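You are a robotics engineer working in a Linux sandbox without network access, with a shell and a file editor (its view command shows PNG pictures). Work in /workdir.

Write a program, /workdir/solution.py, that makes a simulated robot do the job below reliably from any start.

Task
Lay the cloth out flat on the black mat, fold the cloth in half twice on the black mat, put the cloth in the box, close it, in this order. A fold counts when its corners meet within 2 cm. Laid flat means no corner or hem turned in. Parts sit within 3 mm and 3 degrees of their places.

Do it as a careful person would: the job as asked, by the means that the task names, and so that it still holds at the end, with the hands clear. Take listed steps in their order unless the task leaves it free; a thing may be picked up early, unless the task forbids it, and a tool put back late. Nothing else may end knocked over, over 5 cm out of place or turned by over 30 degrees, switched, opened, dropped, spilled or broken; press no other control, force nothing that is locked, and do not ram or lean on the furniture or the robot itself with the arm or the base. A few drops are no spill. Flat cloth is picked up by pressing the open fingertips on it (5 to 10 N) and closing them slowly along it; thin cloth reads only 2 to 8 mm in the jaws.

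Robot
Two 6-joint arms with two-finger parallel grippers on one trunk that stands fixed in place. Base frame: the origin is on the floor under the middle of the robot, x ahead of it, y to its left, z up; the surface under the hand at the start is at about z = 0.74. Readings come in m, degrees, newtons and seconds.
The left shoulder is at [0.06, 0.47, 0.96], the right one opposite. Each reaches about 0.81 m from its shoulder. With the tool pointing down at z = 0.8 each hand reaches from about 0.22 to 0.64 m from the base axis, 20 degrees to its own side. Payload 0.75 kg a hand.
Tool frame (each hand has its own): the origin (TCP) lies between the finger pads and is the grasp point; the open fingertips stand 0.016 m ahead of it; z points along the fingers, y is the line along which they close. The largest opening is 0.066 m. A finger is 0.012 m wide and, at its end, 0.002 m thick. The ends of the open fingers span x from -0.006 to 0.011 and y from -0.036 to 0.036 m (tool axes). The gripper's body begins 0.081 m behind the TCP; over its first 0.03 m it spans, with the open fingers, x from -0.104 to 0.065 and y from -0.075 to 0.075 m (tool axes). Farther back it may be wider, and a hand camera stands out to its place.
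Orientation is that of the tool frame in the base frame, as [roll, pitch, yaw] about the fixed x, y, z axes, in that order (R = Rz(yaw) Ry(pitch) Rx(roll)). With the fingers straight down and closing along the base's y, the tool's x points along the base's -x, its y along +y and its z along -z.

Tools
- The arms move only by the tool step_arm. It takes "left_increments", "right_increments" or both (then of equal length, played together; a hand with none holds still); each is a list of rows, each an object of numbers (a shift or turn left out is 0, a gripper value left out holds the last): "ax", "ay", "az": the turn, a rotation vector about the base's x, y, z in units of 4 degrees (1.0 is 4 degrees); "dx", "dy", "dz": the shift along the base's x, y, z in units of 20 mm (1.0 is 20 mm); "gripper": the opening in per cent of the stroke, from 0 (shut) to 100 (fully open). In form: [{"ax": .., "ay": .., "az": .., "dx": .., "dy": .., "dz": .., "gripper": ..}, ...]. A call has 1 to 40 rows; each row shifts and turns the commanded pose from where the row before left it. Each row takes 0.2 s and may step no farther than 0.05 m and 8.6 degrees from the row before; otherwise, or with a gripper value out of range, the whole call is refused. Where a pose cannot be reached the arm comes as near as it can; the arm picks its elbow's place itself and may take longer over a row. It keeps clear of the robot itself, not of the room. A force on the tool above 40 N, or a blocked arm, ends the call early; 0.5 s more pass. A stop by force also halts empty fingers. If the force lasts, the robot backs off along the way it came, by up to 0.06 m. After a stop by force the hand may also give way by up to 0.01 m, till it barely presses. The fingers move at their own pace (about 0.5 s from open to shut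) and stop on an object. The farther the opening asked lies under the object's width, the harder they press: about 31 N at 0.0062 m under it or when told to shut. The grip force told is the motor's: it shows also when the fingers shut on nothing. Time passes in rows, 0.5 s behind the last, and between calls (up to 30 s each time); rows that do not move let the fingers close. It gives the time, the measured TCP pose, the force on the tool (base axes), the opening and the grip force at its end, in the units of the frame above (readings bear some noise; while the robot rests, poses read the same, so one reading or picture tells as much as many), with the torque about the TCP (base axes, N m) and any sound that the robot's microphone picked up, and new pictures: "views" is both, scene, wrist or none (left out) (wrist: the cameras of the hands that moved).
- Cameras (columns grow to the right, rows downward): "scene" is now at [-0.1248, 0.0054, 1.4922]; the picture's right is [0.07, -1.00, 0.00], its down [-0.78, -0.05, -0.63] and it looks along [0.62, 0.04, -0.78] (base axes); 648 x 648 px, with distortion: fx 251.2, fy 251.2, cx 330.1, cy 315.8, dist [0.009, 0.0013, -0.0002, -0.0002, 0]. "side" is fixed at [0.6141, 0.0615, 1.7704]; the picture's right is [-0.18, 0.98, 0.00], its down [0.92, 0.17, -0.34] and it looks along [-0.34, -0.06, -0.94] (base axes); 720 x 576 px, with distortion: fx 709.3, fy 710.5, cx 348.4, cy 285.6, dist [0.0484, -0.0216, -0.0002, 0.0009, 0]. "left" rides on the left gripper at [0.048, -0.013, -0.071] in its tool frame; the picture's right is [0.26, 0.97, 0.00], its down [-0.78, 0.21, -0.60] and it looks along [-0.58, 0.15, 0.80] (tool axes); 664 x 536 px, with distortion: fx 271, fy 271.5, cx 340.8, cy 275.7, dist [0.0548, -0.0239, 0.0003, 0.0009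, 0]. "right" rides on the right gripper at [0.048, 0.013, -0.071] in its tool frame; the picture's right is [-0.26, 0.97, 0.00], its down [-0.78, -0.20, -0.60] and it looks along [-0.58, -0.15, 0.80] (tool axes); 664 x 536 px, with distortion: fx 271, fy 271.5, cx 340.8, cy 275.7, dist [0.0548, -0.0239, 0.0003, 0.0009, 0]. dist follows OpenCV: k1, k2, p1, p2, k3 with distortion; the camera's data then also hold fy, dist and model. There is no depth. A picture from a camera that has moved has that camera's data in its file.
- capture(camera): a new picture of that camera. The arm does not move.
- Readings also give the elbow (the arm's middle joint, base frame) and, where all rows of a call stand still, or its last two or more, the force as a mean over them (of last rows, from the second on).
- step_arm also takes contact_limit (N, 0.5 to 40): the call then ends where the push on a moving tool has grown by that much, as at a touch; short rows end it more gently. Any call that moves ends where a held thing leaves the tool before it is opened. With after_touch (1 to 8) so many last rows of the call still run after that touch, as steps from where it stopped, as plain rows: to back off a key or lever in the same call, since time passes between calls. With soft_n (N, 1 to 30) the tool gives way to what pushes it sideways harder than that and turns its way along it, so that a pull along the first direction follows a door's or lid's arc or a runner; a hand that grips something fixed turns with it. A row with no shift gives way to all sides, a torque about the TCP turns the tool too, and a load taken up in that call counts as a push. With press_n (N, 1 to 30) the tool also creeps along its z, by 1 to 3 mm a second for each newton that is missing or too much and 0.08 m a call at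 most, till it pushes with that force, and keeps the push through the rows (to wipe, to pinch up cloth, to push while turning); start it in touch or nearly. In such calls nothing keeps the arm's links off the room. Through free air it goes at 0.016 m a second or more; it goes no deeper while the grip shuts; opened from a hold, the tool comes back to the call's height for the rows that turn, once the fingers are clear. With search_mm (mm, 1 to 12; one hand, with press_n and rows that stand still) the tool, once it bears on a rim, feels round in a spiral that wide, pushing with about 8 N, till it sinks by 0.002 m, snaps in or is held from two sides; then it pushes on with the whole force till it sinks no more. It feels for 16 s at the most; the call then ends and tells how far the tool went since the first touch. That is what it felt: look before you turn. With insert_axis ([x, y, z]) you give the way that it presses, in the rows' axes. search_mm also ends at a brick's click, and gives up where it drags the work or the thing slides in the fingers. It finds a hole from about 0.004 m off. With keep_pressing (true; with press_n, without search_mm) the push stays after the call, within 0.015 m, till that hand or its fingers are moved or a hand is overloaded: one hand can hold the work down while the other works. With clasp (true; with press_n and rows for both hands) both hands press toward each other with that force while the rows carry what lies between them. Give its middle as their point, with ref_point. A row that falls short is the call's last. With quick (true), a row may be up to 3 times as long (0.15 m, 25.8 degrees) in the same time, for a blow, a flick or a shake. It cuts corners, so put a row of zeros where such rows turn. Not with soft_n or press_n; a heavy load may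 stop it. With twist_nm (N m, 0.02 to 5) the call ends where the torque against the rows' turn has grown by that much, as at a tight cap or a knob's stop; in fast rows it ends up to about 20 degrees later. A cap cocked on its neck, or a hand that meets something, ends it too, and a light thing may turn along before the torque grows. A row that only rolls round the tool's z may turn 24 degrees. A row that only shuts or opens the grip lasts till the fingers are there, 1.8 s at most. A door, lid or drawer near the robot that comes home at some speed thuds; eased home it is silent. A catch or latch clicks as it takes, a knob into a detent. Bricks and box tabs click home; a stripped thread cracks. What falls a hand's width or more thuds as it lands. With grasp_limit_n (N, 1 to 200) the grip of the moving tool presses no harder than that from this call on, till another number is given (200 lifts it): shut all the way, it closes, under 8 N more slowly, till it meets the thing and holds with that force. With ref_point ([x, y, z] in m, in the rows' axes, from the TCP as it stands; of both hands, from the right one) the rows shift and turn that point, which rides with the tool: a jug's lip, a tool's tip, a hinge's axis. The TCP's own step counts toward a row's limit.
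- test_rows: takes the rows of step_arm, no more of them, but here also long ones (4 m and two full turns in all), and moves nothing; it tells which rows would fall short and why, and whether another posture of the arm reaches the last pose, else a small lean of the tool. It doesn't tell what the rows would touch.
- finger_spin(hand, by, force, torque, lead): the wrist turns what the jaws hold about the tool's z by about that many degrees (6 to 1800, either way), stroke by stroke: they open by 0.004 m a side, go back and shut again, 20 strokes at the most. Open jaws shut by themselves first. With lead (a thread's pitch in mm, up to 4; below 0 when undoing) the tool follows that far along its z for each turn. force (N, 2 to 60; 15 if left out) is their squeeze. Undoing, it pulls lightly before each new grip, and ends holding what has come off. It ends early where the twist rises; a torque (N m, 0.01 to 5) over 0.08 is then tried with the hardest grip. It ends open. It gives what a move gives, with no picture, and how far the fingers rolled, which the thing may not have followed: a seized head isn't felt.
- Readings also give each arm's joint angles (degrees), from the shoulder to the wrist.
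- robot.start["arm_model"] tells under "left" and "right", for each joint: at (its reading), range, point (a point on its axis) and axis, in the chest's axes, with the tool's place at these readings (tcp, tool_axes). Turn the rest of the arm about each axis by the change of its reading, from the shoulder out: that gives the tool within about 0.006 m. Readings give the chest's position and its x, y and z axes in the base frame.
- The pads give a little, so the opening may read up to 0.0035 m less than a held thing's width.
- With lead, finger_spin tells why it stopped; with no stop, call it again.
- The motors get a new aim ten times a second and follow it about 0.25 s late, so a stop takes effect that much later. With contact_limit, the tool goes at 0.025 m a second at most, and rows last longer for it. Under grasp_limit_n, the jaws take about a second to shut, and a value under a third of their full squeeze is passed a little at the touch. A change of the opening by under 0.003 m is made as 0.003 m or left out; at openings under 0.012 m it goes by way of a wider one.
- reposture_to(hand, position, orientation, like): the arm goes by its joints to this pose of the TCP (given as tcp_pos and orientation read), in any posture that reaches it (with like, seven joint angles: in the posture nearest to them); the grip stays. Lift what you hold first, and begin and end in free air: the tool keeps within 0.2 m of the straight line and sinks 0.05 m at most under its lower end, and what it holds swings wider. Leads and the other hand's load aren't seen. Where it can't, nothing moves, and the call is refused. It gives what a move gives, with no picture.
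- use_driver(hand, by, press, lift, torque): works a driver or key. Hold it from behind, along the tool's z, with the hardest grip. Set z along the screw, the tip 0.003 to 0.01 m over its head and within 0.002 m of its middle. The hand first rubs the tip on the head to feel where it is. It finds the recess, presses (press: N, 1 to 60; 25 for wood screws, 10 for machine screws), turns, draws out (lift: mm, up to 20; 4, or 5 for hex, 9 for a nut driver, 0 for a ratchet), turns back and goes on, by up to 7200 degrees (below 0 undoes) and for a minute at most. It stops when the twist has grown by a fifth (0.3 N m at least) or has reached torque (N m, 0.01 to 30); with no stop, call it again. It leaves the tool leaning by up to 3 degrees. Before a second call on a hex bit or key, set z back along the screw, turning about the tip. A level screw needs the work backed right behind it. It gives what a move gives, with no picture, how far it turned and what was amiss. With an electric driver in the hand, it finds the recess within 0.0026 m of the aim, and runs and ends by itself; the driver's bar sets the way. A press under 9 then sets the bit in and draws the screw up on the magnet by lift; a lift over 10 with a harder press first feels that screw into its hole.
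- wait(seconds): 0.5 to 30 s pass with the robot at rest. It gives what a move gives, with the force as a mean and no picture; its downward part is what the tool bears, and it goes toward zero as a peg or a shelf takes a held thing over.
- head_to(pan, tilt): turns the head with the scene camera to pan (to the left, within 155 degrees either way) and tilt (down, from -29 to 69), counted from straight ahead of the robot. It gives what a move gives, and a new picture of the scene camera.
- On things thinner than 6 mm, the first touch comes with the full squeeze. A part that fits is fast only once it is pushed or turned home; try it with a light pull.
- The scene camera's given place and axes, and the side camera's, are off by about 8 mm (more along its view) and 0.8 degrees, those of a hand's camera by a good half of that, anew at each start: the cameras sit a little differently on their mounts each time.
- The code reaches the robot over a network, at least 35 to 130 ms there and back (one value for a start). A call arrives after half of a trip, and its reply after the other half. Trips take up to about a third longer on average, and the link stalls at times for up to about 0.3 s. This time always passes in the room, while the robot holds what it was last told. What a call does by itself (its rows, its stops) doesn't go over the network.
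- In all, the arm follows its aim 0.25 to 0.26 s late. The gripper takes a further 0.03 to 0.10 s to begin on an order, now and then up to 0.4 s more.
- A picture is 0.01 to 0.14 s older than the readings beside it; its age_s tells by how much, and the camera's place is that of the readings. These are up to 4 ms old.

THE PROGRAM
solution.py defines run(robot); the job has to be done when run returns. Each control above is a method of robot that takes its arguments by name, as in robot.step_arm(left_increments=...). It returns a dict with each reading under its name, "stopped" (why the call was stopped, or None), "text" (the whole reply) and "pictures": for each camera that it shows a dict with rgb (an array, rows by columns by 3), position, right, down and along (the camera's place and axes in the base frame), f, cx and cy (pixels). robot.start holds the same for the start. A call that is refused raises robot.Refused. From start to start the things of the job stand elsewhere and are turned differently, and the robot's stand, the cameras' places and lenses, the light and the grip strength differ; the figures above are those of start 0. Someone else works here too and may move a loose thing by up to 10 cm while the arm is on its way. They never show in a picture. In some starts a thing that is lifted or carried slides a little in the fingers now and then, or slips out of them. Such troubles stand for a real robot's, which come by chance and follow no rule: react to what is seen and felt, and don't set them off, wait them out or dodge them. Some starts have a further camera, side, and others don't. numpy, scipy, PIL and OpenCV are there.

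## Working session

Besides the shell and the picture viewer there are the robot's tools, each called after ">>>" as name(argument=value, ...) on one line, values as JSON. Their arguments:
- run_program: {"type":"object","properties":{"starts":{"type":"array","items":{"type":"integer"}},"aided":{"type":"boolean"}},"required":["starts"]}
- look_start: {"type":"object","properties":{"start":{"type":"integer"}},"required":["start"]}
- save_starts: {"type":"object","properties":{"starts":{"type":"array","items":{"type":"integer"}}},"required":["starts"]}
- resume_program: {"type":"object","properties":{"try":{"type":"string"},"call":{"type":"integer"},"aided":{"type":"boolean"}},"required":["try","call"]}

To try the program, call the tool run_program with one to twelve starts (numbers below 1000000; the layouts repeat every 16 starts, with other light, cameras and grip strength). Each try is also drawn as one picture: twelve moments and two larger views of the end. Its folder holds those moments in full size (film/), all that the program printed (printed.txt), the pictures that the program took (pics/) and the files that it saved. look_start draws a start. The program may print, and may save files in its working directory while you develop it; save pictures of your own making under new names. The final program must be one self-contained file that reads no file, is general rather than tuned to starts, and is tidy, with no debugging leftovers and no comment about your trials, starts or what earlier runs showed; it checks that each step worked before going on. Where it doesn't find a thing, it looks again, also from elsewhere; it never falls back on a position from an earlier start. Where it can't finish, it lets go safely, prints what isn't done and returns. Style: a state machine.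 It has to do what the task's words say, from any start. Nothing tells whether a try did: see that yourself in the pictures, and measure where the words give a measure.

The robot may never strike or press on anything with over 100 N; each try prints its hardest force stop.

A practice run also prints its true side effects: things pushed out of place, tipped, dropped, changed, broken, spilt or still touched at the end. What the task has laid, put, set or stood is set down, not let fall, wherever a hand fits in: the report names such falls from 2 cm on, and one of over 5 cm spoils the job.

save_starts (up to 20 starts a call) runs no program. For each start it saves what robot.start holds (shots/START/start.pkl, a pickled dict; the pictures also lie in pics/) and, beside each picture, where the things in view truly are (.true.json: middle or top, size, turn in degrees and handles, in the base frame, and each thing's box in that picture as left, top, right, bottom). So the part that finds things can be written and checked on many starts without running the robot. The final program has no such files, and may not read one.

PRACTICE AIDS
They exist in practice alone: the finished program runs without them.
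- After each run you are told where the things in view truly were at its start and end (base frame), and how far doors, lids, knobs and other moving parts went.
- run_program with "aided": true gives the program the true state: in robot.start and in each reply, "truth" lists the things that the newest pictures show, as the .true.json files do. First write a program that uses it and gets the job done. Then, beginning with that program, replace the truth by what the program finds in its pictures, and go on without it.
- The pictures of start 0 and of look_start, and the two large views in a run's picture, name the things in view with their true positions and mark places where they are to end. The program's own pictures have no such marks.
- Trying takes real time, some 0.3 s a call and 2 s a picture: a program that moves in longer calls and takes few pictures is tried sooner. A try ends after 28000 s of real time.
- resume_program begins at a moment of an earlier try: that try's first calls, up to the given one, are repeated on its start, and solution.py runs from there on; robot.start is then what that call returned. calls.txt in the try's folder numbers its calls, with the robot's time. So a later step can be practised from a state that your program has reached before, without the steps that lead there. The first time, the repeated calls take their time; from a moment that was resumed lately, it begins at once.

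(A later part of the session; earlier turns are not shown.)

```bash
cd /workdir; cat src/c_rigid.py src/d_room.py
```

```text
# ---------------------------------------------------------------- box and lid in pictures

def mat_colour(view):
    """Median colour of the dark, grey pixels on the table."""
    xs, ys = np.meshgrid(np.linspace(0.26, 0.8, 50), np.linspace(-0.55, 0.55, 90))
    values, seen = sample(view, view.rgb, np.c_[xs.ravel(), ys.ravel(), np.full(xs.size, TABLE)])
    values = values[seen & (values.max(1) - values.min(1) < 0.3 * values.max(1))]
    if len(values) < 20:
        return np.full(3, 70.0)
    return np.median(values[values.sum(1) <= np.percentile(values.sum(1), 45)], axis=0)


def balanced(view):
    """The picture in units of the mat's colour."""
    if not hasattr(view, "relative"):
        view.relative = (view.rgb / np.maximum(mat_colour(view), 8.0)).astype(np.float32)
    return view.relative


def sample(view, image, points):
    """Values of the image at these points in space, and which of them are in plain view."""
    pixels = view.project(points)
    height, width = view.free.shape
    seen = ((np.asarray(points).reshape(-1, 3) - view.C) @ view.R[:, 2] > 0.02)
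    seen &= (pixels > 1).all(1) & (pixels < [width - 2, height - 2]).all(1)
    pixels = np.where(seen[:, None], pixels, 0.0)
    seen &= view.free[pixels[:, 1].astype(int), pixels[:, 0].astype(int)]
    planes = [image] if image.ndim == 2 else [image[..., k] for k in range(image.shape[2])]
    values = [ndimage.map_coordinates(plane, pixels.T[::-1], order=1, output=float) for plane in planes]
    return (values[0] if image.ndim == 2 else np.stack(values, 1)), seen


def score_image(view, kind):
    """Near 1 on the lid or the box, near 0 on the mat."""
    im = balanced(view)
    if kind == "lid":
        return np.clip((im[..., 2] - np.maximum(im[..., 0], 0.8 * im[..., 1]) - 0.15) / 1.0, 0, 1.6)
    return np.clip(im.min(2) - 0.8 * (im.max(2) - im.min(2)) - 0.6, 0, 2.0)


def block(kind, place, foot=TABLE):
    """Corners of the lid's plate or of the box."""
    heights = LID_PLATE if kind == "lid" else (0.0, BOX_HEIGHT)
    return np.array([at_height(c, foot + z) for z in heights for c in square(np.asarray(place), BOX_HALF)])


def trace(view, score, vertices, reach, pose=None):
    """Edge points near the outline of a block: (normalised point, first vertex, second vertex)."""
    C, R = view.C, view.R
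    if pose is not None:
        view.C, view.R = pose
    ring = ConvexHull(view.project(vertices)).vertices
    middle = view.project(vertices.mean(0))[0]
    found = [np.zeros((0, 4))]
    offsets = np.arange(-reach, reach + 0.01, 0.5)
    smooth = cv2.GaussianBlur(np.minimum(score, 1.0) if reach > 5 else score, (0, 0), 0.6 + reach / 30)
    for a, b in zip(ring, np.roll(ring, -1)):
        upright = norm(vertices[a] - vertices[b]) < 0.1
        in_shadow = max(a, b) < 4 and norm(vertices[4] - vertices[0]) > 0.02
        if upright or in_shadow:
            continue
        along = np.linspace(0.06, 0.94, 24)[:, None]
        points = vertices[a] + (vertices[b] - vertices[a]) * along
        _, seen = sample(view, smooth, points)
        pixels = view.project(points)
        normals = np.array([unit(across(t)) for t in np.gradient(pixels, axis=0)])
        normals *= np.sign(((pixels - middle) * normals).sum(1))[:, None]
        line = pixels[:, None] + normals[:, None] * offsets[None, :, None]
        at = [line[..., 1], line[..., 0]]
        drop = -np.gradient(ndimage.map_coordinates(smooth, at, order=1, mode="nearest"), axis=1)
        drop *= ndimage.map_coordinates(view.free.astype(np.uint8), at, order=0)
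        for i in np.flatnonzero(seen):
            k = int(drop[i].argmax())
            near = slice(max(0, k - 4), k + 5)
            if drop[i, near].sum() > 0.2 and 0 < k < len(offsets) - 1:
                weights = np.maximum(drop[i, near] - 0.3 * drop[i, k], 0)
                edge = pixels[i] + normals[i] * (weights @ offsets[near] / weights.sum())
                found.append(np.r_[view.normalised(edge)[0], a, b][None])
    view.C, view.R = C, R
    return np.vstack(found)


def misfit(pose, vertices, edge, f):
    """Distances in pixels from traced edge points to the block's edges."""
    c = (vertices - pose[0]) @ pose[1]
    lines = np.cross(c[edge[:, 2].astype(int)], c[edge[:, 3].astype(int)])
    return f * ((lines[:, :2] * edge[:, :2]).sum(1) + lines[:, 2]) / np.hypot(lines[:, 0], lines[:, 1])


def lock_on(view, kind, place):
    """Traces a block's outline although the camera's pose is only roughly known."""
    score, vertices = score_image(view, kind), block(kind, place)
    reaches = (48, 24, 10, 4) if view.q is not None else (4,)
    shift = np.zeros(6)

    def pose(x):
        return view.C + x[:3] / 1000, turn(x[3:]) @ view.R

    for reach in reaches:
        edge = trace(view, score, vertices, reach, pose(shift))
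        if len(edge) < 16:
            return edge[:0]
        spread = max(0.5, reach / 8)
        shift = least_squares(lambda x: np.r_[misfit(pose(x), vertices, edge, view.f) / spread, x[:3] / 30, x[3:] / 6],
                              shift, loss="cauchy").x
    return edge[np.abs(misfit(pose(shift), vertices, edge, view.f)) < 1.2]


def fit_place(views, kind, place, reaches, foot=TABLE):
    """The place (x, y, yaw) of the lid or box that fits calibrated views, and how much of its outline agrees."""
    place = np.array(place, float)
    scores = [score_image(view, kind) for view in views]
    scale = np.array([0.001, 0.001, 0.5])

    def errors(x):
        vertices = block(kind, place + x * scale, foot)
        return np.concatenate([misfit((v.C, v.R), vertices, e, v.f) for v, e in zip(views, edges)])

    for reach in reaches:
        edges = [trace(v, s, block(kind, place, foot), reach) for v, s in zip(views, scores)]
        if sum(map(len, edges)) < 16:
            return place, 0
        step = least_squares(lambda x: np.r_[errors(x) / max(0.5, reach / 6), x / 50], np.zeros(3), loss="cauchy").x
        good = int((np.abs(errors(step)) < 1.5).sum())
        place = place + step * scale
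    return place, good


def search_block(view, kind, foot=TABLE):
    """Rough place of the lid or the box anywhere on the table, or None."""
    cell = 0.006
    xs, ys = np.meshgrid(np.arange(0.06, 0.96, cell), np.arange(-0.78, 0.78, cell), indexing="ij")
    height = foot + (LID_PLATE[1] if kind == "lid" else BOX_HEIGHT / 2)
    values, seen = sample(view, np.minimum(score_image(view, kind), 1.0), np.c_[xs.ravel(), ys.ravel(), np.full(xs.size, height)])
    top = (values * seen).reshape(xs.shape).astype(np.float32)
    grid = np.stack(np.meshgrid(*[np.arange(-36, 37) * cell] * 2, indexing="ij"), -1)
    allowed = (xs > 0.24) & (xs < 0.78) & (np.abs(ys) < 0.58)
    best = (0.0, None)
    for yaw in np.arange(0, 90, 5.0):
        u, v = grid @ direction(yaw), grid @ across(direction(yaw))
        means = [cv2.filter2D(top, -1, (k / k.sum()).astype(np.float32)) for k in
                 [(np.abs(u) < 0.104) & (np.abs(v) < 0.104)] +
                 [(np.abs(a - 0.135) < 0.02) & (np.abs(b) < 0.108) for a, b in ((u, v), (-u, v), (v, u), (-v, u))]]
        around = np.sort(means[1:], axis=0)
        contrast = (means[0] - 0.2 * around[3] - 0.5 * around[2] - 0.15 * (around[1] + around[0])) * allowed
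        k = np.unravel_index(contrast.argmax(), contrast.shape)
        if contrast[k] > best[0]:
            best = (contrast[k], np.array([xs[k], ys[k], yaw]))
    return best[1] if best[0] > 0.3 else None


def handle_heading(views, place, foot=TABLE):
    """Heading of the lid's handle: its top is lighter than what lies close around it."""
    lengthwise = np.r_[-0.026:-0.0139:7j, 0.014:0.026:7j]
    contrasts = []
    for yaw in (place[2], place[2] + 90.0):
        u, v = direction(yaw), across(direction(yaw))
        total = 0.0
        for view in views:
            light = np.log(view.rgb.mean(2) + 4.0)
            lines = [sample(view, light, [at_height(place[:2] + a * u + b * v, foot + LID_HEIGHT) for a in lengthwise])
                     for b in (-0.013, -0.004, 0.004, 0.013)]
            seen = np.all([line[1] for line in lines], axis=0)
            total += ((lines[1][0] + lines[2][0] - lines[0][0] - lines[3][0]) * seen).sum()
        contrasts.append(total)
    return place[2] + 90.0 * int(np.argmax(contrasts))


def calibrate(rig, sightings, places):
    """Fits the arms' and cameras' errors, and the places of box and lid, to their outlines.

    sightings are (kind, view); returns the places and, for each sighting, whether it agrees.
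    """
    joint, mount, base = [1.2, 0.7, 0.7, 2.0, 2.0, 2.0], [4, 4, 7, 0.5, 0.5, 0.5], [7, 5, 3]
    spread = np.r_[joint, mount, base, joint, mount, base, [8, 8, 12, 0.9, 0.9, 0.9], [60, 60, 15] * 2]

    def apply(x):
        x = x * spread
        rig.arms["left"].correct(x[:15])
        rig.arms["right"].correct(x[15:30])
        rig.scene_error = x[30:36]
        return {kind: places[kind] + y * [0.001, 0.001, 1] for kind, y in (("lid", x[36:39]), ("box", x[39:]))}

    def errors(x):
        blocks = {kind: block(kind, place) for kind, place in apply(x).items()}
        return [misfit(rig.pose_of(view), blocks[kind], edge, view.f) for (kind, view), edge in zip(sightings, edges)]

    def solve(x, scale):
        return least_squares(lambda x: np.concatenate(errors(x) + [x * 0.7]), x, loss="cauchy", f_scale=scale, max_nfev=15).x

    x = np.zeros(len(spread))
    apply(x)
    edges = [lock_on(rig.place_view(view), kind, places[kind])[::2]
             if view.name in ("scene", NEAREST_HAND[kind]) else np.zeros((0, 4)) for kind, view in sightings]
    for scale in (15.0, 4.0, 1.5):
        x = solve(x, scale)
    for reach, scale in ((16, 2.0), (7, 1.0), (4, 0.8)):
        found = apply(x)
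        edges = [trace(rig.place_view(view), score_image(view, kind), block(kind, found[kind]), min(reach, 16 if view.q is not None else 4))
                 for kind, view in sightings]
        x = solve(x, scale)
    agrees = [int((np.abs(e) < 1.0).sum()) >= max(14, 0.6 * len(e)) for e in errors(x)]
    found = apply(x)
    rig.take(rig.reply)
    return found, agrees


# ---------------------------------------------------------------- room for the hands

def hand_outline():
    """Points on the gripper's rail, motor, camera and wrist, in the tool frame."""
    parts = (((-0.030, 0.028), np.linspace(-0.076, 0.076, 9), (-0.066, -0.105)),
             (np.linspace(-0.108, -0.03, 5), (-0.026, 0.026), (-0.092, -0.14)),
             ((0.035, 0.064), (-0.026, 0.0, 0.026), (-0.060,)),
             ((-0.035, 0.035), (-0.035, 0.035), (-0.16, -0.22)))
    return np.array([(x, y, z) for xs, ys, zs in parts for x in xs for y in ys for z in zs])


class Room:
    """What stands round the cloth, and hand poses that keep clear of it."""
    HAND = hand_outline()
    FIXTURES = (((-0.33, 0.0, 0.0), (0.5, 2.0), 0.835),      # the robot's own stand
                ((1.32, 0.0, 0.0), (0.5, 2.0), 2.0),         # the wall behind the table
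                ((0.5, 1.10, 0.0), (2.0, 0.5), 2.0),         # the wall at its left
                ((0.85, 0.55, 0.0), (0.21, 0.22), 0.89))     # what is stored in their corner

    def __init__(self, rig):
        self.rig = rig
        self.places = {}

    def obstacles(self, without=()):
        solids = list(self.FIXTURES)
        if "box" in self.places and "box" not in without:
            solids.append((self.places["box"], (BOX_HALF, BOX_HALF), TABLE + BOX_HEIGHT))
        if "lid" in self.places and "lid" not in without:
            solids.append((self.places["lid"], (BOX_HALF, BOX_HALF), TABLE + LID_PLATE[1]))
            solids.append((self.places["lid"], (0.03, 0.009), TABLE + LID_HEIGHT))
        return solids

    def gaps(self, points, without=()):
        """Distance of each point from the nearest obstacle; below zero inside it."""
        gaps = []
        for place, half, top in self.obstacles(without):
            u = direction(place[2])
            d = points[:, :2] - np.asarray(place[:2])
            out = np.c_[np.abs(d @ u) - half[0], np.abs(d @ across(u)) - half[1], points[:, 2] - top]
            gaps.append(np.linalg.norm(np.maximum(out, 0), axis=1) + np.minimum(out.max(1), 0))
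        return np.min(gaps, axis=0)

    def floor_gaps(self, points, without=()):
        """The same for points (x, y) on the mat."""
        points = np.asarray(points, float).reshape(-1, 2)
        return self.gaps(np.c_[points, np.full(len(points), TABLE - 1.0)], without)

    def clearance(self, p, R, opening=0.0, without=()):
        body = p + self.HAND @ R.T
        fingers = p + np.vstack([finger_points(opening, 1), finger_points(opening, -1)]) @ R.T
        return min(self.gaps(np.vstack([body, fingers]), without).min(), body[:, 2].min() - TABLE)

    def grips(self, side, point, closing, opening, leeway=0, height=TABLE, without=()):
        """Ways to set both fingertips down round this point, the easiest first.

        They close along the heading `closing`, give or take `leeway` degrees.
        """
        arm, found = self.rig.arms[side], []
        ahead = self.natural(side, point, None)
        for off in range(-leeway, leeway + 1, 15):
            for flip in (0.0, 180.0):
                line = ahead + wrap(closing + off + flip - ahead)
                for lean in range(-42, 43, 6):
                    tip = at_height(point, height + 0.007 * abs(math.sin(math.radians(lean))))
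                    pose = with_tip(tip, hand_axes(line, lean))
                    if min(arm.margin(*raised(pose, rise)) for rise in (0.0, 0.06)) > 2.5 and self.clearance(*pose, opening, without) > 0.006:
                        found.append(Grip(side, pose, line, opening, abs(lean) + 0.6 * abs(off) + abs(line - ahead) / 15))
        return sorted(found, key=lambda grip: grip.cost)

    def together(self, lefts, rights, gap):
        """The easiest two of these grips that leave room for each other, or None."""
        if not (lefts and rights):
            return None
        lefts, rights = lefts[:40], rights[:40]
        spaces = self.rig.spaces([grip.pose for grip in lefts], [grip.pose for grip in rights])
        costs = np.where(spaces > gap, np.hypot.outer([grip.cost for grip in lefts], [grip.cost for grip in rights]), np.inf)
        a, b = np.unravel_index(costs.argmin(), costs.shape)
        return [lefts[a], rights[b]] if np.isfinite(costs[a, b]) else None

    def strain(self, poses, without=()):
        """By how many degrees and millimetres these poses come too near to each limit."""
        arms, broken = self.rig.arms, []
        for side, pose in poses.items():
            broken += arms[side].strain(*pose) + [1000 * (0.009 - self.clearance(*pose, without=without))]
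        left, right = ([poses.get(side, (arms[side].p, arms[side].R))] for side in SIDES)
        return np.maximum(broken + [1000 * (0.014 - self.rig.spaces(left, right)[0, 0])], 0.0)

    def bend(self, wanted, last, without=()):
        """Poses with the fingertips where they are wanted, turned no more than reach and room demand."""
        def poses(x):
            return {side: with_tip(tip_of(wanted[side]), turn(w) @ last[side][1]) for side, w in zip(wanted, x.reshape(-1, 3))}

        def errors(x):
            trial = poses(x)
            turns = [turn_vector(trial[side][1] @ wanted[side][1].T) for side in wanted]
            return np.r_[np.ravel(turns), 0.7 * x, 20.0 * self.strain(trial, without)]

        x = np.ravel([turn_vector(wanted[side][1] @ last[side][1].T) for side in wanted])
        if np.abs(x).max() > 15.0 or self.strain(wanted, without).any():
            x = least_squares(errors, np.zeros(len(x)), x_scale=10.0, ftol=1e-3, max_nfev=25).x
        if self.strain(poses(x), without).max() > 3.0:
            raise Trouble("the hands have no room or reach")
        return poses(x)

    def natural(self, side, point, closing):
        """Of the two headings along a closing line, the one that turns the wrist less."""
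        ahead = heading(np.asarray(point)[:2] - self.rig.arms[side].shoulder[:2]) + 90.0
        return ahead if closing is None else ahead + wrap(closing - ahead, 180.0)


def lean_of(pose):
    return math.degrees(math.acos(min(1.0, -pose[1][2, 2])))


def raised(pose, height):
    return pose[0] + UP * height, pose[1]


def moved(pose, shift):
    return pose[0] + at_height(shift, 0.0), pose[1]


def tip_of(pose):
    return pose[0] + pose[1] @ [0.002, 0.0, TIP]


def with_tip(tip, R):
    return tip - R @ [0.002, 0.0, TIP], R


def leaned(R, towards, degrees):
    """Tool axes turned so that the fingers point more to the given side."""
    return turn(at_height(-across(towards) * degrees, 0.0)) @ R


def tilted(pose, towards, rise, opening):
    """The pose with the finger on the given side higher than the other by `rise`."""
    sine = min(0.2, rise / (opening + 0.002))
    return with_tip(tip_of(pose) + UP * sine * (opening + 0.002) / 2, leaned(pose[1], towards, math.degrees(math.asin(sine))))


class Grip:
    """Where and how one hand sets its open fingers down."""

    def __init__(self, side, pose, closing, opening, cost):
        self.side, self.pose, self.closing, self.opening, self.cost = side, pose, closing, opening, cost
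        self.inward = None        # for a grip over an edge: towards the finger that rests on the cloth

    def closed_to(self, opening):
        """The pose at this opening; over an edge, the inner finger stays and the outer one sweeps the mat."""
        if self.inward is None:
            return self.pose
        return tilted(moved(self.pose, self.inward * (self.opening - opening) / 2), self.inward, 0.003, opening)
```

```bash
cd /workdir; cat src/e_sight.py
```

```text
# ---------------------------------------------------------------- the cloth in pictures

def yellowness(view):
    """Above zero on the cloth, below zero elsewhere."""
    if not hasattr(view, "yellow"):
        red, green, blue = cv2.GaussianBlur(balanced(view), (0, 0), 0.7).transpose(2, 0, 1)
        strength = red - blue - 0.25 * red - 0.28
        hue = 8.0 * (green - blue - 0.6 * (red - blue))
        view.yellow = np.clip(np.minimum(strength, hue), -0.5, 0.5)
    return view.yellow


class Outline:
    """The cloth's outline on the mat: what every view that sees a spot takes for cloth."""
    CELL = 0.002
    ORIGIN = np.array([0.14, -0.64])
    SHAPE = (360, 630)

    def __init__(self, views, height=0.002):
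        cells = np.indices(self.SHAPE).reshape(2, -1).T
        points = np.c_[self.ORIGIN + cells * self.CELL, np.full(len(cells), TABLE + height)]
        score = np.full(len(cells), np.inf)
        for view in views:
            values, seen = sample(view, yellowness(view), points)
            score = np.where(seen, np.minimum(score, values), score)
        self.views = views
        self.seen = np.isfinite(score).reshape(self.SHAPE)
        mask = ndimage.binary_closing(self.seen & (score.reshape(self.SHAPE) > 0), iterations=1)
        labels, count = ndimage.label(mask)
        self.mask = ndimage.binary_fill_holes(labels == 1 + np.argmax(np.bincount(labels.ravel(), minlength=2)[1:]))
        self.area = float(self.mask.sum()) * self.CELL ** 2
        self.points = self.ORIGIN + np.argwhere(self.mask) * self.CELL
        self.middle = self.points.mean(0) if self.area else None
        self.rim = self.trace_rim() if self.area else None

    def cells(self, points):
        return tuple(np.clip(np.round((points - self.ORIGIN) / self.CELL).astype(int), 0, np.array(self.SHAPE) - 1).T)

    def seen_at(self, points):
        return self.seen[self.cells(points)]

    def covers(self, points):
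        return self.mask[self.cells(points)]

    def trace_rim(self):
        """The outline as points one cell apart, counter-clockwise."""
        rim = max(cv2.findContours(self.mask.astype(np.uint8), cv2.RETR_EXTERNAL, cv2.CHAIN_APPROX_NONE)[0], key=len)
        rim = ndimage.gaussian_filter1d(self.ORIGIN + rim[:, 0, ::-1] * self.CELL, 1.0, axis=0, mode="wrap")
        closed = np.vstack([rim, rim[:1]])
        way = np.r_[0, np.cumsum(np.linalg.norm(np.diff(closed, axis=0), axis=1))]
        steps = np.arange(0, max(way[-1], self.CELL), self.CELL)
        rim = np.c_[np.interp(steps, way, closed[:, 0]), np.interp(steps, way, closed[:, 1])]
        return rim if (rim[:, 0] * np.roll(rim[:, 1], -1) - rim[:, 1] * np.roll(rim[:, 0], -1)).sum() > 0 else rim[::-1]

    def angles(self, span):
        """The inner angle at each rim point between the points `span` before and behind it."""
        k = round(span / self.CELL)
        ahead, back = np.roll(self.rim, -k, axis=0) - self.rim, np.roll(self.rim, k, axis=0) - self.rim
        start = np.degrees(np.arctan2(ahead[:, 1], ahead[:, 0]))
        angle = (np.degrees(np.arctan2(back[:, 1], back[:, 0])) - start) % 360
        return angle, start + angle / 2

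    def tips(self):
        """Places where the outline sticks out, each with how little it looks like a free corner."""
        (fine, _), (middle, inward), (wide, _) = self.angles(0.010), self.angles(0.026), self.angles(0.046)
        sharp = 0.6 * fine + 0.4 * middle
        found = []
        for i in np.flatnonzero((sharp == ndimage.minimum_filter1d(sharp, 25, mode="wrap")) & (middle < 150)):
            bow = 0.0
            for way in (1, -1):
                side = self.rim[(i + way * np.arange(2, 24)) % len(self.rim)]
                bow += np.abs((side - side[0]) @ across(unit(side[-1] - side[0]))).max()
            doubt = abs(middle[i] - 88) / 25 + abs(wide[i] - 85) / 30 + max(0.0, fine[i] - 105) / 15 + bow / 0.008
            found.append(Tip(i, self.rim[i], -direction(inward[i]), doubt))
        return sorted(found, key=lambda tip: tip.doubt)

    def corners(self):
        """Where the lines of the four edges meet: near left, near right, far right, far left."""
        corners = cv2.boxPoints(cv2.minAreaRect(self.points.astype(np.float32))).astype(float)
        for reach in (0.03, 0.012, 0.006):
            lines = []
            for a, b in zip(corners, np.roll(corners, -1, axis=0)):
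                u = unit(b - a)
                share = (self.rim - a) @ u / max(norm(b - a), 1e-6)
                edge = self.rim[(np.abs(share - 0.5) < 0.35) & (np.abs((self.rim - a) @ across(u)) < reach)]
                line = cv2.fitLine(edge.astype(np.float32), cv2.DIST_HUBER, 0.002, 1e-4, 1e-4).ravel() if len(edge) > 5 else np.r_[u, a]
                lines.append(line.astype(float) if abs(line[:2] @ u) > 0.9 else np.r_[u, a])
            corners = np.array([a[2:] + a[:2] * np.linalg.lstsq(np.c_[a[:2], -b[:2]], b[2:] - a[2:], rcond=None)[0][0]
                                for a, b in zip(np.roll(lines, 1, axis=0), lines)])
        if across(corners[1] - corners[0]) @ (corners[2] - corners[1]) < 0:
            corners = corners[::-1]
        return np.roll(corners, -int(np.argmin((corners + np.roll(corners, -1, axis=0))[:, 0])), axis=0)


class Square:
    """An outline measured as a four-sided shape."""

    def __init__(self, outline):
        self.corners = corners = outline.corners()
        self.middle = corners.mean(0)
        self.sides = np.linalg.norm(np.roll(corners, -1, axis=0) - corners, axis=1)         # near, right, far, left
        self.outward = np.array([unit(unit(c - a) + unit(c - b)) for a, c, b in zip(np.roll(corners, 1, axis=0), corners, np.roll(corners, -1, axis=0))])
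        self.skew = abs(norm(corners[0] - corners[2]) - norm(corners[1] - corners[3]))
        self.share = outline.area / CLOTH ** 2
        self.blunt = np.array([np.linalg.norm(outline.rim - corner, axis=1).min() for corner in corners])
        ring = corners.astype(np.float32)
        inner = outline.rim[np.linalg.norm(outline.rim[:, None] - corners, axis=2).min(1) > 0.05]
        self.ragged = max((abs(cv2.pointPolygonTest(ring, tuple(map(float, point)), True)) for point in inner[::2]), default=1.0)
        log('SQUARE', (self.sides * 1000).round(), 'skew %.0f share %.3f ragged %.0f' % (self.skew * 1000, self.share, self.ragged * 1000), 'blunt', (self.blunt * 1000).round())  #dev


class Tip:
    def __init__(self, index, point, outward, doubt):
        self.index, self.point, self.outward, self.doubt = index, point, outward, doubt


# ---------------------------------------------------------------- looking round

class Eyes:
    """Takes the cameras to where they see a thing, and keeps the room's places up to date."""
    HEAD = (0.0, 45.0)

    def __init__(self, rig, room):
        self.rig, self.room = rig, room

    def viewpoint(self, side, target, distance, roll=0.0, least=0, beyond=-1.0):
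        """The most upright free pose that shows the target from at least `beyond` to the hand's own side."""
        for lean in range(least, 70, 4):
            pose = self.rig.viewpoint(side, target, distance, lean, roll)
            if self.rig.arms[side].margin(*pose) > 2.0 and self.room.clearance(*pose) > 0.02 and pose[0][1] * SIGN[side] > beyond:
                return pose
        return None

    def views_from(self, poses):
        poses = {side: pose for side, pose in poses.items() if pose}
        if poses:
            self.rig.swing(poses, rest=2)
        return [self.rig.look(side) for side in poses]

    def turn_head(self, pan, tilt):
        self.rig.take(self.rig.robot.head_to(pan=pan, tilt=tilt))

    def lookouts(self):
        """Views of the whole table: from the head first, then from elsewhere."""
        self.rig.park(opening=0.0)
        yield self.rig.look("scene")
        for pan in (25.0, -25.0):
            self.turn_head(pan, self.HEAD[1] + 8.0)
            view = self.rig.look("scene")
            self.turn_head(*self.HEAD)
            yield view
        for y in (0.35, 0.12):
            yield from self.views_from({side: self.viewpoint(side, at_height((0.48, y * SIGN[side]), TABLE), 0.45, beyond=0.12) for side in SIDES})

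    def search(self, kind, foot=TABLE):
        """Rough place of the lid or the box."""
        for view in self.lookouts():
            place = search_block(view, kind, foot)
            if place is not None:
                place, agreeing = fit_place([view], kind, place, (8, 4) if view.q is None else (30, 12, 5), foot)
                if agreeing:
                    return place
        raise Trouble("the %s is nowhere to be seen" % kind)

    def survey(self):
        """Finds box and lid, and calibrates arms and cameras on their outlines."""
        rig = self.rig
        self.turn_head(*self.HEAD)
        for _ in range(3):
            places = {kind: self.search(kind) for kind in NEAREST_HAND}
            targets = {side: at_height(places[kind], TABLE + 0.02) for kind, side in NEAREST_HAND.items()}
            kinds = {side: kind for kind, side in NEAREST_HAND.items()}
            scene = rig.look("scene")
            sightings = [(kind, scene) for kind in places]
            for distance, lean, roll in ((0.42, 35, 0), (0.34, 20, 65), (0.30, -8, 40), (0.36, 5, -20), (0.33, 20, -70), (0.27, 10, 0)):
                poses = {side: self.viewpoint(side, targets[side], distance, roll * SIGN[side], lean) for side in SIDES}
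                sightings += [(kinds[view.name], view) for view in self.views_from(poses)]
            for side in SIDES:
                rig.park()
                for distance, roll in ((0.36, 0), (0.32, 50), (0.32, -50)):
                    pose = self.viewpoint(side, targets[OTHER[side]], distance, roll)
                    sightings += [(kinds[OTHER[side]], view) for view in self.views_from({side: pose})]
            rig.park()
            places, agrees = calibrate(rig, sightings, places)
            log('SURVEY', places, np.array(agrees) * 1)  #dev
            own = [[agree for (kind, view), agree in zip(sightings, agrees) if view.name == side and kind == kinds[side]] for side in SIDES]
            if all(agrees[:2]) and all(len(flags) >= 4 and sum(flags) >= len(flags) - 1 for flags in own):
                self.room.places = places
                return
        raise Trouble("the cameras do not agree on box and lid")

    def find(self, kind, side, foot=TABLE):
        """Place of the lid (with its handle's heading) or the box, as this hand's camera sees it."""
        place = self.room.places[kind]
        for attempt in range(4):
            if attempt:
                place = self.search(kind, foot)
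            self.rig.park([OTHER[side]])
            views = []
            for distance, roll in ((0.33, 40.0), (0.30, -30.0)):
                views += self.views_from({side: self.viewpoint(side, at_height(place, foot + 0.02), distance, roll + 10.0 * attempt)})
            if not views:
                continue
            place, agreeing = fit_place(views, kind, place, (16, 7, 4), foot)
            log('FIND', kind, side, place, agreeing)  #dev
            if agreeing >= 38 * len(views):
                if kind == "lid":
                    place[2] = handle_heading(views, place, foot)
                self.room.places[kind] = place
                return place
        raise Trouble("the %s cannot be made out" % kind)

    def watch(self, view):
        """Notices where box or lid have been moved."""
        for kind, place in self.room.places.items():
            if view.q is None and fit_place([view], kind, place, (4,))[1] < 25:
                found = search_block(view, kind)
                log('WATCH', kind, place, found)  #dev
                if found is not None:
                    self.room.places[kind] = fit_place([view], kind, found, (8, 4))[0]

    def cloth(self, height=0.002):
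        """The cloth's outline, from two to four views of the hands' cameras."""
        for view in self.lookouts():
            rough = Outline([view], 0.01)
            if rough.area > 0.004:
                self.watch(view)
                break
        else:
            raise Trouble("the cloth is nowhere to be seen")
        low, high = rough.points.min(0), rough.points.max(0)
        middle, reach = (low + high) / 2, max(0.04, (high[0] - low[0]) / 2 - 0.07)
        views = []
        for ahead in (-reach - 0.02, reach - 0.02) if norm(high - low) > 0.26 or rough.area < 0.02 else (-0.05,):
            poses = {}
            for side in SIDES:
                target = at_height(middle + [ahead, 0.03 * SIGN[side]], TABLE)
                roll = 0.8 * heading(target - self.rig.arms[side].shoulder)
                poses[side] = self.viewpoint(side, target, 0.42, roll, beyond=middle[1] * SIGN[side] + 0.11)
            views += self.views_from(poses)
        outline = Outline(views, height)
        if (outline.seen_at(rough.points)).mean() < 0.99:
            outline = Outline(views + [view], height)
        if outline.area < 0.003:
            raise Trouble("the cloth cannot be made out")
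        JOB.record(outline)  #dev
        return outline
```

```bash
cd /workdir; cat src/g_box.py src/g_spread.py
```

```text
# ---------------------------------------------------------------- box and lid

def taken_along(pose, place, goal, rise=0.0):
    """The pose of a hand once it has taken a thing from one place (x, y, yaw) to another."""
    Z = rot_z(goal[2] - place[2])
    return at_height(goal, rise) + Z @ (pose[0] - at_height(place, 0.0)), Z @ pose[1]


class Mover:
    """Slides the box by a wall and carries the lid by its handle."""
    HANDLE = (0.013, 0.022)       # openings of the jaws on the lid's handle
    WALL = (0.0012, 0.009)        # and on the wall of the box
    SEAT = BOX_HEIGHT - LID_PLATE[0]

    def __init__(self, rig, room, eyes):
        self.rig, self.room, self.eyes = rig, room, eyes

    def jaws(self, side, opening):
        self.rig.play({side: [(self.rig.arms[side].goal, opening, 0.0)] * 4}, contact=True)

    def holds(self, side, openings):
        return openings[0] < self.rig.arms[side].opening < openings[1]

    def plan(self, grips, place, goals, rise=0.0):
        """The easiest grip, and the goal, with which the thing can be taken all the way."""
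        options = [(grip.cost + abs(goal[2] - place[2]) / 12, grip, goal) for grip in grips for goal in goals]
        for _, grip, goal in sorted(options, key=lambda option: option[0]):
            arm = self.rig.arms[grip.side]
            way = [taken_along(grip.pose, place, place + (goal - place) * t, rise) for t in np.linspace(0, 1, 13)]
            joints = np.array([arm.joints_for(*pose) for pose in way])
            if min(arm.margin(*pose) for pose in way) > 1.5 and np.abs(np.diff(joints, axis=0)).max() < 90.0:
                return grip, goal
        raise Trouble("no grip takes it all the way")

    def grasp(self, grip, openings):
        """Shuts the jaws on what lies under the grip; False, with the hand clear again, if it is not there."""
        rig, side = self.rig, grip.side
        rig.swing({side: raised(grip.pose, 0.11)}, grip.opening, rest=0)
        rig.go({side: raised(grip.pose, 0.035)})
        if rig.settle({side: grip.pose}, step=0.008, tries=2) and norm(rig.arms[side].p - grip.pose[0]) < 0.006:
            self.jaws(side, max(0.0, openings[0] - 0.005))
            log('  GRASP', side, rig.arms[side].opening, (rig.arms[side].p - grip.pose[0]) * 1000)  #dev
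            if self.holds(side, openings):
                return True
        self.release(side, grip.opening)
        return False

    def release(self, side, opening):
        arm = self.rig.arms[side]
        self.jaws(side, opening)
        self.rig.follow({side: [raised((arm.p, arm.R), 0.03), raised((arm.p, arm.R), 0.11)]}, step=0.02, rest=0)

    def slide_box(self, spot):
        """One go at sliding the box to this spot."""
        box = self.eyes.find("box", "left")
        outward = max((direction(box[2] + 90.0 * k) for k in range(4)), key=lambda way: way @ (spot - box[:2]))
        grips = self.room.grips("left", box[:2] + outward * (BOX_HALF - 0.0025), heading(outward), 0.035,
                                height=TABLE + BOX_HEIGHT - 0.02, without=("box",))
        grip, goal = self.plan(grips, box, [np.r_[spot, box[2]]])
        if self.grasp(grip, self.WALL):
            end = taken_along(grip.pose, box, goal)
            self.rig.follow({"left": [raised(grip.pose, 0.003), raised(end, 0.003), end]}, step=0.015, contact=True)
            self.release("left", 0.03)
            self.room.places["box"] = goal

    def take_lid(self, side, goals, foot=TABLE, rise=0.0):
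        """Grasps the handle; returns the lid's place, the grip and the goal it suits, or None."""
        lid = self.eyes.find("lid", side, foot)
        grips = self.room.grips(side, lid, lid[2] + 90.0, 0.05, height=foot + LID_PLATE[1] + 0.005, without=("lid",))
        if not grips:
            return self.draw_lid(side, lid)
        goals = [np.r_[goal[:2], lid[2] + wrap(goal[2] - lid[2]) + extra] for goal in goals for extra in (-360.0, 0.0, 360.0)]
        grip, goal = self.plan(grips, lid, goals, rise)
        return (lid, grip, goal) if self.grasp(grip, self.HANDLE) else None

    def draw_lid(self, side, lid):
        """Draws a lid that lies too far off for a level grip nearer, with the jaws loosely round its handle."""
        rig = self.rig
        wanted = {side: with_tip(at_height(lid, TABLE + LID_PLATE[1] + 0.014), hand_axes(self.room.natural(side, lid, lid[2] + 90.0)))}
        pose = self.room.bend(wanted, wanted, without=("lid",))[side]
        shift = unit(rig.arms[side].shoulder[:2] - lid[:2]) * 0.08
        rig.swing(self.room.bend({side: raised(pose, 0.10)}, {side: pose}), 0.05, rest=0)
        if rig.follow({side: [raised(pose, 0.035), pose]}, step=0.01):
            self.jaws(side, 0.026)
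            rig.go({side: moved(pose, shift)}, step=0.012, contact=True)
            self.room.places["lid"] = lid + np.r_[shift, 0.0]
        self.release(side, 0.05)

    def move_lid(self, side, goals):
        """One go at setting the lid down at one of these places on the mat."""
        taken = self.take_lid(side, goals)
        if taken:
            lid, grip, goal = taken
            way = [taken_along(grip.pose, lid, lid + (goal - lid) * t, 0.016) for t in np.linspace(0, 1, 5)]
            if self.rig.follow({side: way}, step=0.02):
                self.rig.go({side: taken_along(grip.pose, lid, goal)}, step=0.006, contact=True)
                self.room.places["lid"] = goal
            self.release(side, grip.opening)

    def close_box(self):
        """One go at setting the lid on the box."""
        rig, arm = self.rig, self.rig.arms["left"]
        box = self.eyes.find("box", "left")
        taken = self.take_lid("left", [box + [0.0, 0.0, 90.0 * k] for k in range(4)], rise=BOX_HEIGHT)
        if not taken:
            return
        lid, grip, goal = taken
        held = arm.p.copy(), arm.R.copy()
        rig.follow({"left": [taken_along(held, lid, lid + (goal - lid) * t, BOX_HEIGHT + 0.018) for t in np.linspace(0, 1, 5)]}, step=0.018)
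        seat = taken_along(held, lid, goal, self.SEAT)
        rig.settle({"left": raised(seat, 0.016)}, within=0.0007, tries=4)
        log('  OVER', (arm.p - seat[0]) * 1000, turn_vector(arm.R @ seat[1].T), arm.opening, JOB.get('box lid'), JOB.get('cloth box')); JOB.dump([rig.look('left'), rig.look('scene')], 'over')  #dev
        rig.go({"left": raised(seat, -0.002)}, step=0.003, contact=True)
        log('  SEAT', (arm.p - seat[0]) * 1000, turn_vector(arm.R @ seat[1].T), arm.force, JOB.get('box lid'), JOB.get('cloth box'))  #dev
        self.release("left", grip.opening)
        self.room.places["lid"] = goal

# ---------------------------------------------------------------- spreading

class Spreader:
    """Takes the cloth by two corners, lets it hang between the hands and lays it down trailing."""
    LANE = -0.005                 # y of the laid cloth's middle
    NEAR, FAR = 0.275, 0.56       # x of the hands at the end of a lay towards or away from the robot
    INSET, OPENING = 0.018, 0.050
    COMB, TUCK, SLOPE = 0.004, 0.004, ((0.024, 0.010), (0.008, 0.007), (0.0, 0.002))

    def __init__(self, rig, room, eyes, hands):
        self.rig, self.room, self.eyes, self.hands = rig, room, eyes, hands
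        self.held = []            # where the corners that were held last have been laid
        self.chance = np.random.default_rng(0)

    def corner_grips(self, side, tip):
        """One finger comes down beyond the tip and draws the cloth against the other."""
        return self.room.grips(side, tip.point - tip.outward * self.INSET, heading(tip.outward), self.OPENING, leeway=30)

    def choose(self, outline):
        """The tips to take, by hand, and the grips for them; corners that hung free are the safest."""
        tips = outline.tips()[:8]
        wide = outline.area > 0.6 * CLOTH ** 2
        doubts = [tip.doubt + self.chance.normal(0.0, 0.2) + (2.0 if wide else 3.5) * any(norm(tip.point - p) < 0.07 for p in self.held) for tip in tips]
        grips = [{side: self.corner_grips(side, tip) for side in SIDES} for tip in tips]
        pairs = []
        for a, left in enumerate(tips):
            for b, right in enumerate(tips):
                gap = norm(left.point - right.point)
                if gap > 0.08 and (left.point - right.point)[1] > -0.3 * gap:
                    short = 50 * max(0.0, 0.29 - gap) if wide else 10 * max(0.0, 0.24 - gap)
                    pairs.append((doubts[a] + doubts[b] + 60 * max(0.0, gap - 0.33) + short, a, b))
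        pairs.sort()
        for cost, a, b in pairs:
            both = self.room.together(grips[a]["left"], grips[b]["right"], 0.04)
            if both and cost < pairs[0][0] + 4.0:
                return {"left": tips[a], "right": tips[b]}, both
        single = [(doubt + options[side][0].cost / 30 - 8.0 * SIGN[side] * (tip.point - outline.middle)[1], k, side)
                  for k, (tip, doubt, options) in enumerate(zip(tips, doubts, grips)) for side in SIDES if options[side]]
        if not single:
            raise Trouble("the cloth is out of reach")
        _, k, side = min(single)
        return {side: tips[k]}, grips[k][side][:1]

    def step(self, outline):
        """One go at opening the cloth further."""
        tips, grips = self.choose(outline)
        JOB.chosen(tips, grips)  #dev
        if len(grips) == 1:
            self.rig.park([OTHER[grips[0].side]])
        self.hands.approach(grips)
        if not self.hands.pinch(grips, lift=0.02):
            self.hands.let_go(list(tips))
        elif len(grips) == 1:
            self.draw_out(grips[0].side)
        else:
            line = tips["left"].point - tips["right"].point
            self.lay(tips, 1.0 if (outline.middle - tips["left"].point) @ across(line) > 0 else -1.0)

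    def draw_out(self, side):
        """Draws one held corner to the near side of its own hand."""
        hands = self.hands
        end = np.array([0.30, self.LANE + 0.16 * SIGN[side]])
        hands.carry({side: [(point, hands.closing(side)) for point in (at_height(hands.tip(side), 0.86), at_height(end, 0.80), at_height(end, 0.755))]})
        hands.let_go([side])
        self.held = []

    def lay(self, tips, way):
        """Lays the cloth with the hands going away from the robot (way 1) or towards it (way -1)."""
        hands = self.hands
        outward = {side: direction(SIGN[side] * (90.0 - 45.0 * way)) for side in SIDES}
        first = {side: hands.closing(side) for side in SIDES}
        twist = {side: wrap(heading(outward[side]) - heading(tips[side].outward)) for side in SIDES}
        closing = {side: first[side] + twist[side] for side in SIDES}
        span = max(min(hands.span(), 0.17), hands.span() - 0.03)
        start, end = 0.42 - 0.05 * way, self.FAR if way > 0 else self.NEAR
        line, middle = hands.tip("left") - hands.tip("right"), (hands.tip("left") + hands.tip("right")) / 2
        ways = {side: [(at_height(hands.tip(side), 0.84), first[side])] for side in SIDES}
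        for t in np.linspace(0.25, 1.0, 4):
            point = at_height(middle[:2] + t * (np.array([start, self.LANE]) - middle[:2]), 0.84 + 0.23 * t)
            half = direction(heading(line) + t * wrap(90.0 - heading(line))) * span / 2
            for side in SIDES:
                ways[side].append((point + at_height(half, 0.0) * SIGN[side], first[side] + twist[side] * t))
        hands.carry(ways)
        span = hands.stretch(0.40)
        JOB.hung(span)  #dev
        span = min(span - 0.010, 0.38)
        way_down = ((0.32, 1.07), (0.29, 1.0), (0.13, 0.83), (0.04, 0.775), (0.0, 0.752))
        hands.carry({side: [((end - way * back, self.LANE + SIGN[side] * span / 2, z), closing[side]) for back, z in way_down] for side in SIDES})
        self.held = [hands.tip(side)[:2] for side in SIDES]
        hands.let_go(SIDES)

    def comb(self, square, indices):
        """Strokes tips that stand up or lie over the cloth outwards, with a finger that barely clears it."""
        hands, routes = self.hands, {}
        for k in indices:
            side, out = square_side(k), square.outward[k]
            grips = self.room.grips(side, square.corners[k] + out * 0.020, heading(out), 0.03, leeway=15)
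            if grips:
                end = raised(tilted(grips[0].pose, out, 0.006, 0.03), self.COMB)
                routes[side] = [moved(end, -out * 0.06), end]
        if routes:
            hands.approach([Grip(side, route[0], None, 0.03, 0.0) for side, route in routes.items()])
            self.rig.settle({side: route[0] for side, route in routes.items()}, step=0.012, tries=2)
            JOB.tips('comb', routes)  #dev
            hands.skim(routes)
            JOB.tips('combed', routes)  #dev
            hands.lift_off(list(routes))

    def untuck(self, square, indices):
        """Presses tips that curl under from outside onto the mat and draws them out."""
        hands, routes, shifts = self.hands, {}, {}
        for k in indices:
            side, out = square_side(k), square.outward[k]
            grips = self.room.grips(side, square.corners[k] - out * (square.blunt[k] + self.TUCK), heading(out), 0.0, leeway=15)
            if grips:
                routes[side] = [raised(moved(grips[0].pose, out * back), height) for back, height in self.SLOPE]
                shifts[side] = out * (square.blunt[k] + self.TUCK)
        if routes:
            hands.approach([Grip(side, route[0], None, 0.0, 0.0) for side, route in routes.items()])
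            self.rig.settle({side: route[0] for side, route in routes.items()}, step=0.012, tries=2)
            JOB.tips('untuck', routes)  #dev
            hands.skim(routes, 0.004)
            poses = {side: route[-1] for side, route in routes.items()}
            hands.press(poses, 5.0)
            JOB.tips('pressed', routes)  #dev
            hands.drag(poses, shifts, 5.0)
            hands.lift_off(list(routes))


def square_side(corner):
    """The hand for a corner: near left, near right, far right or far left."""
    return "left" if corner in (0, 3) else "right"
```

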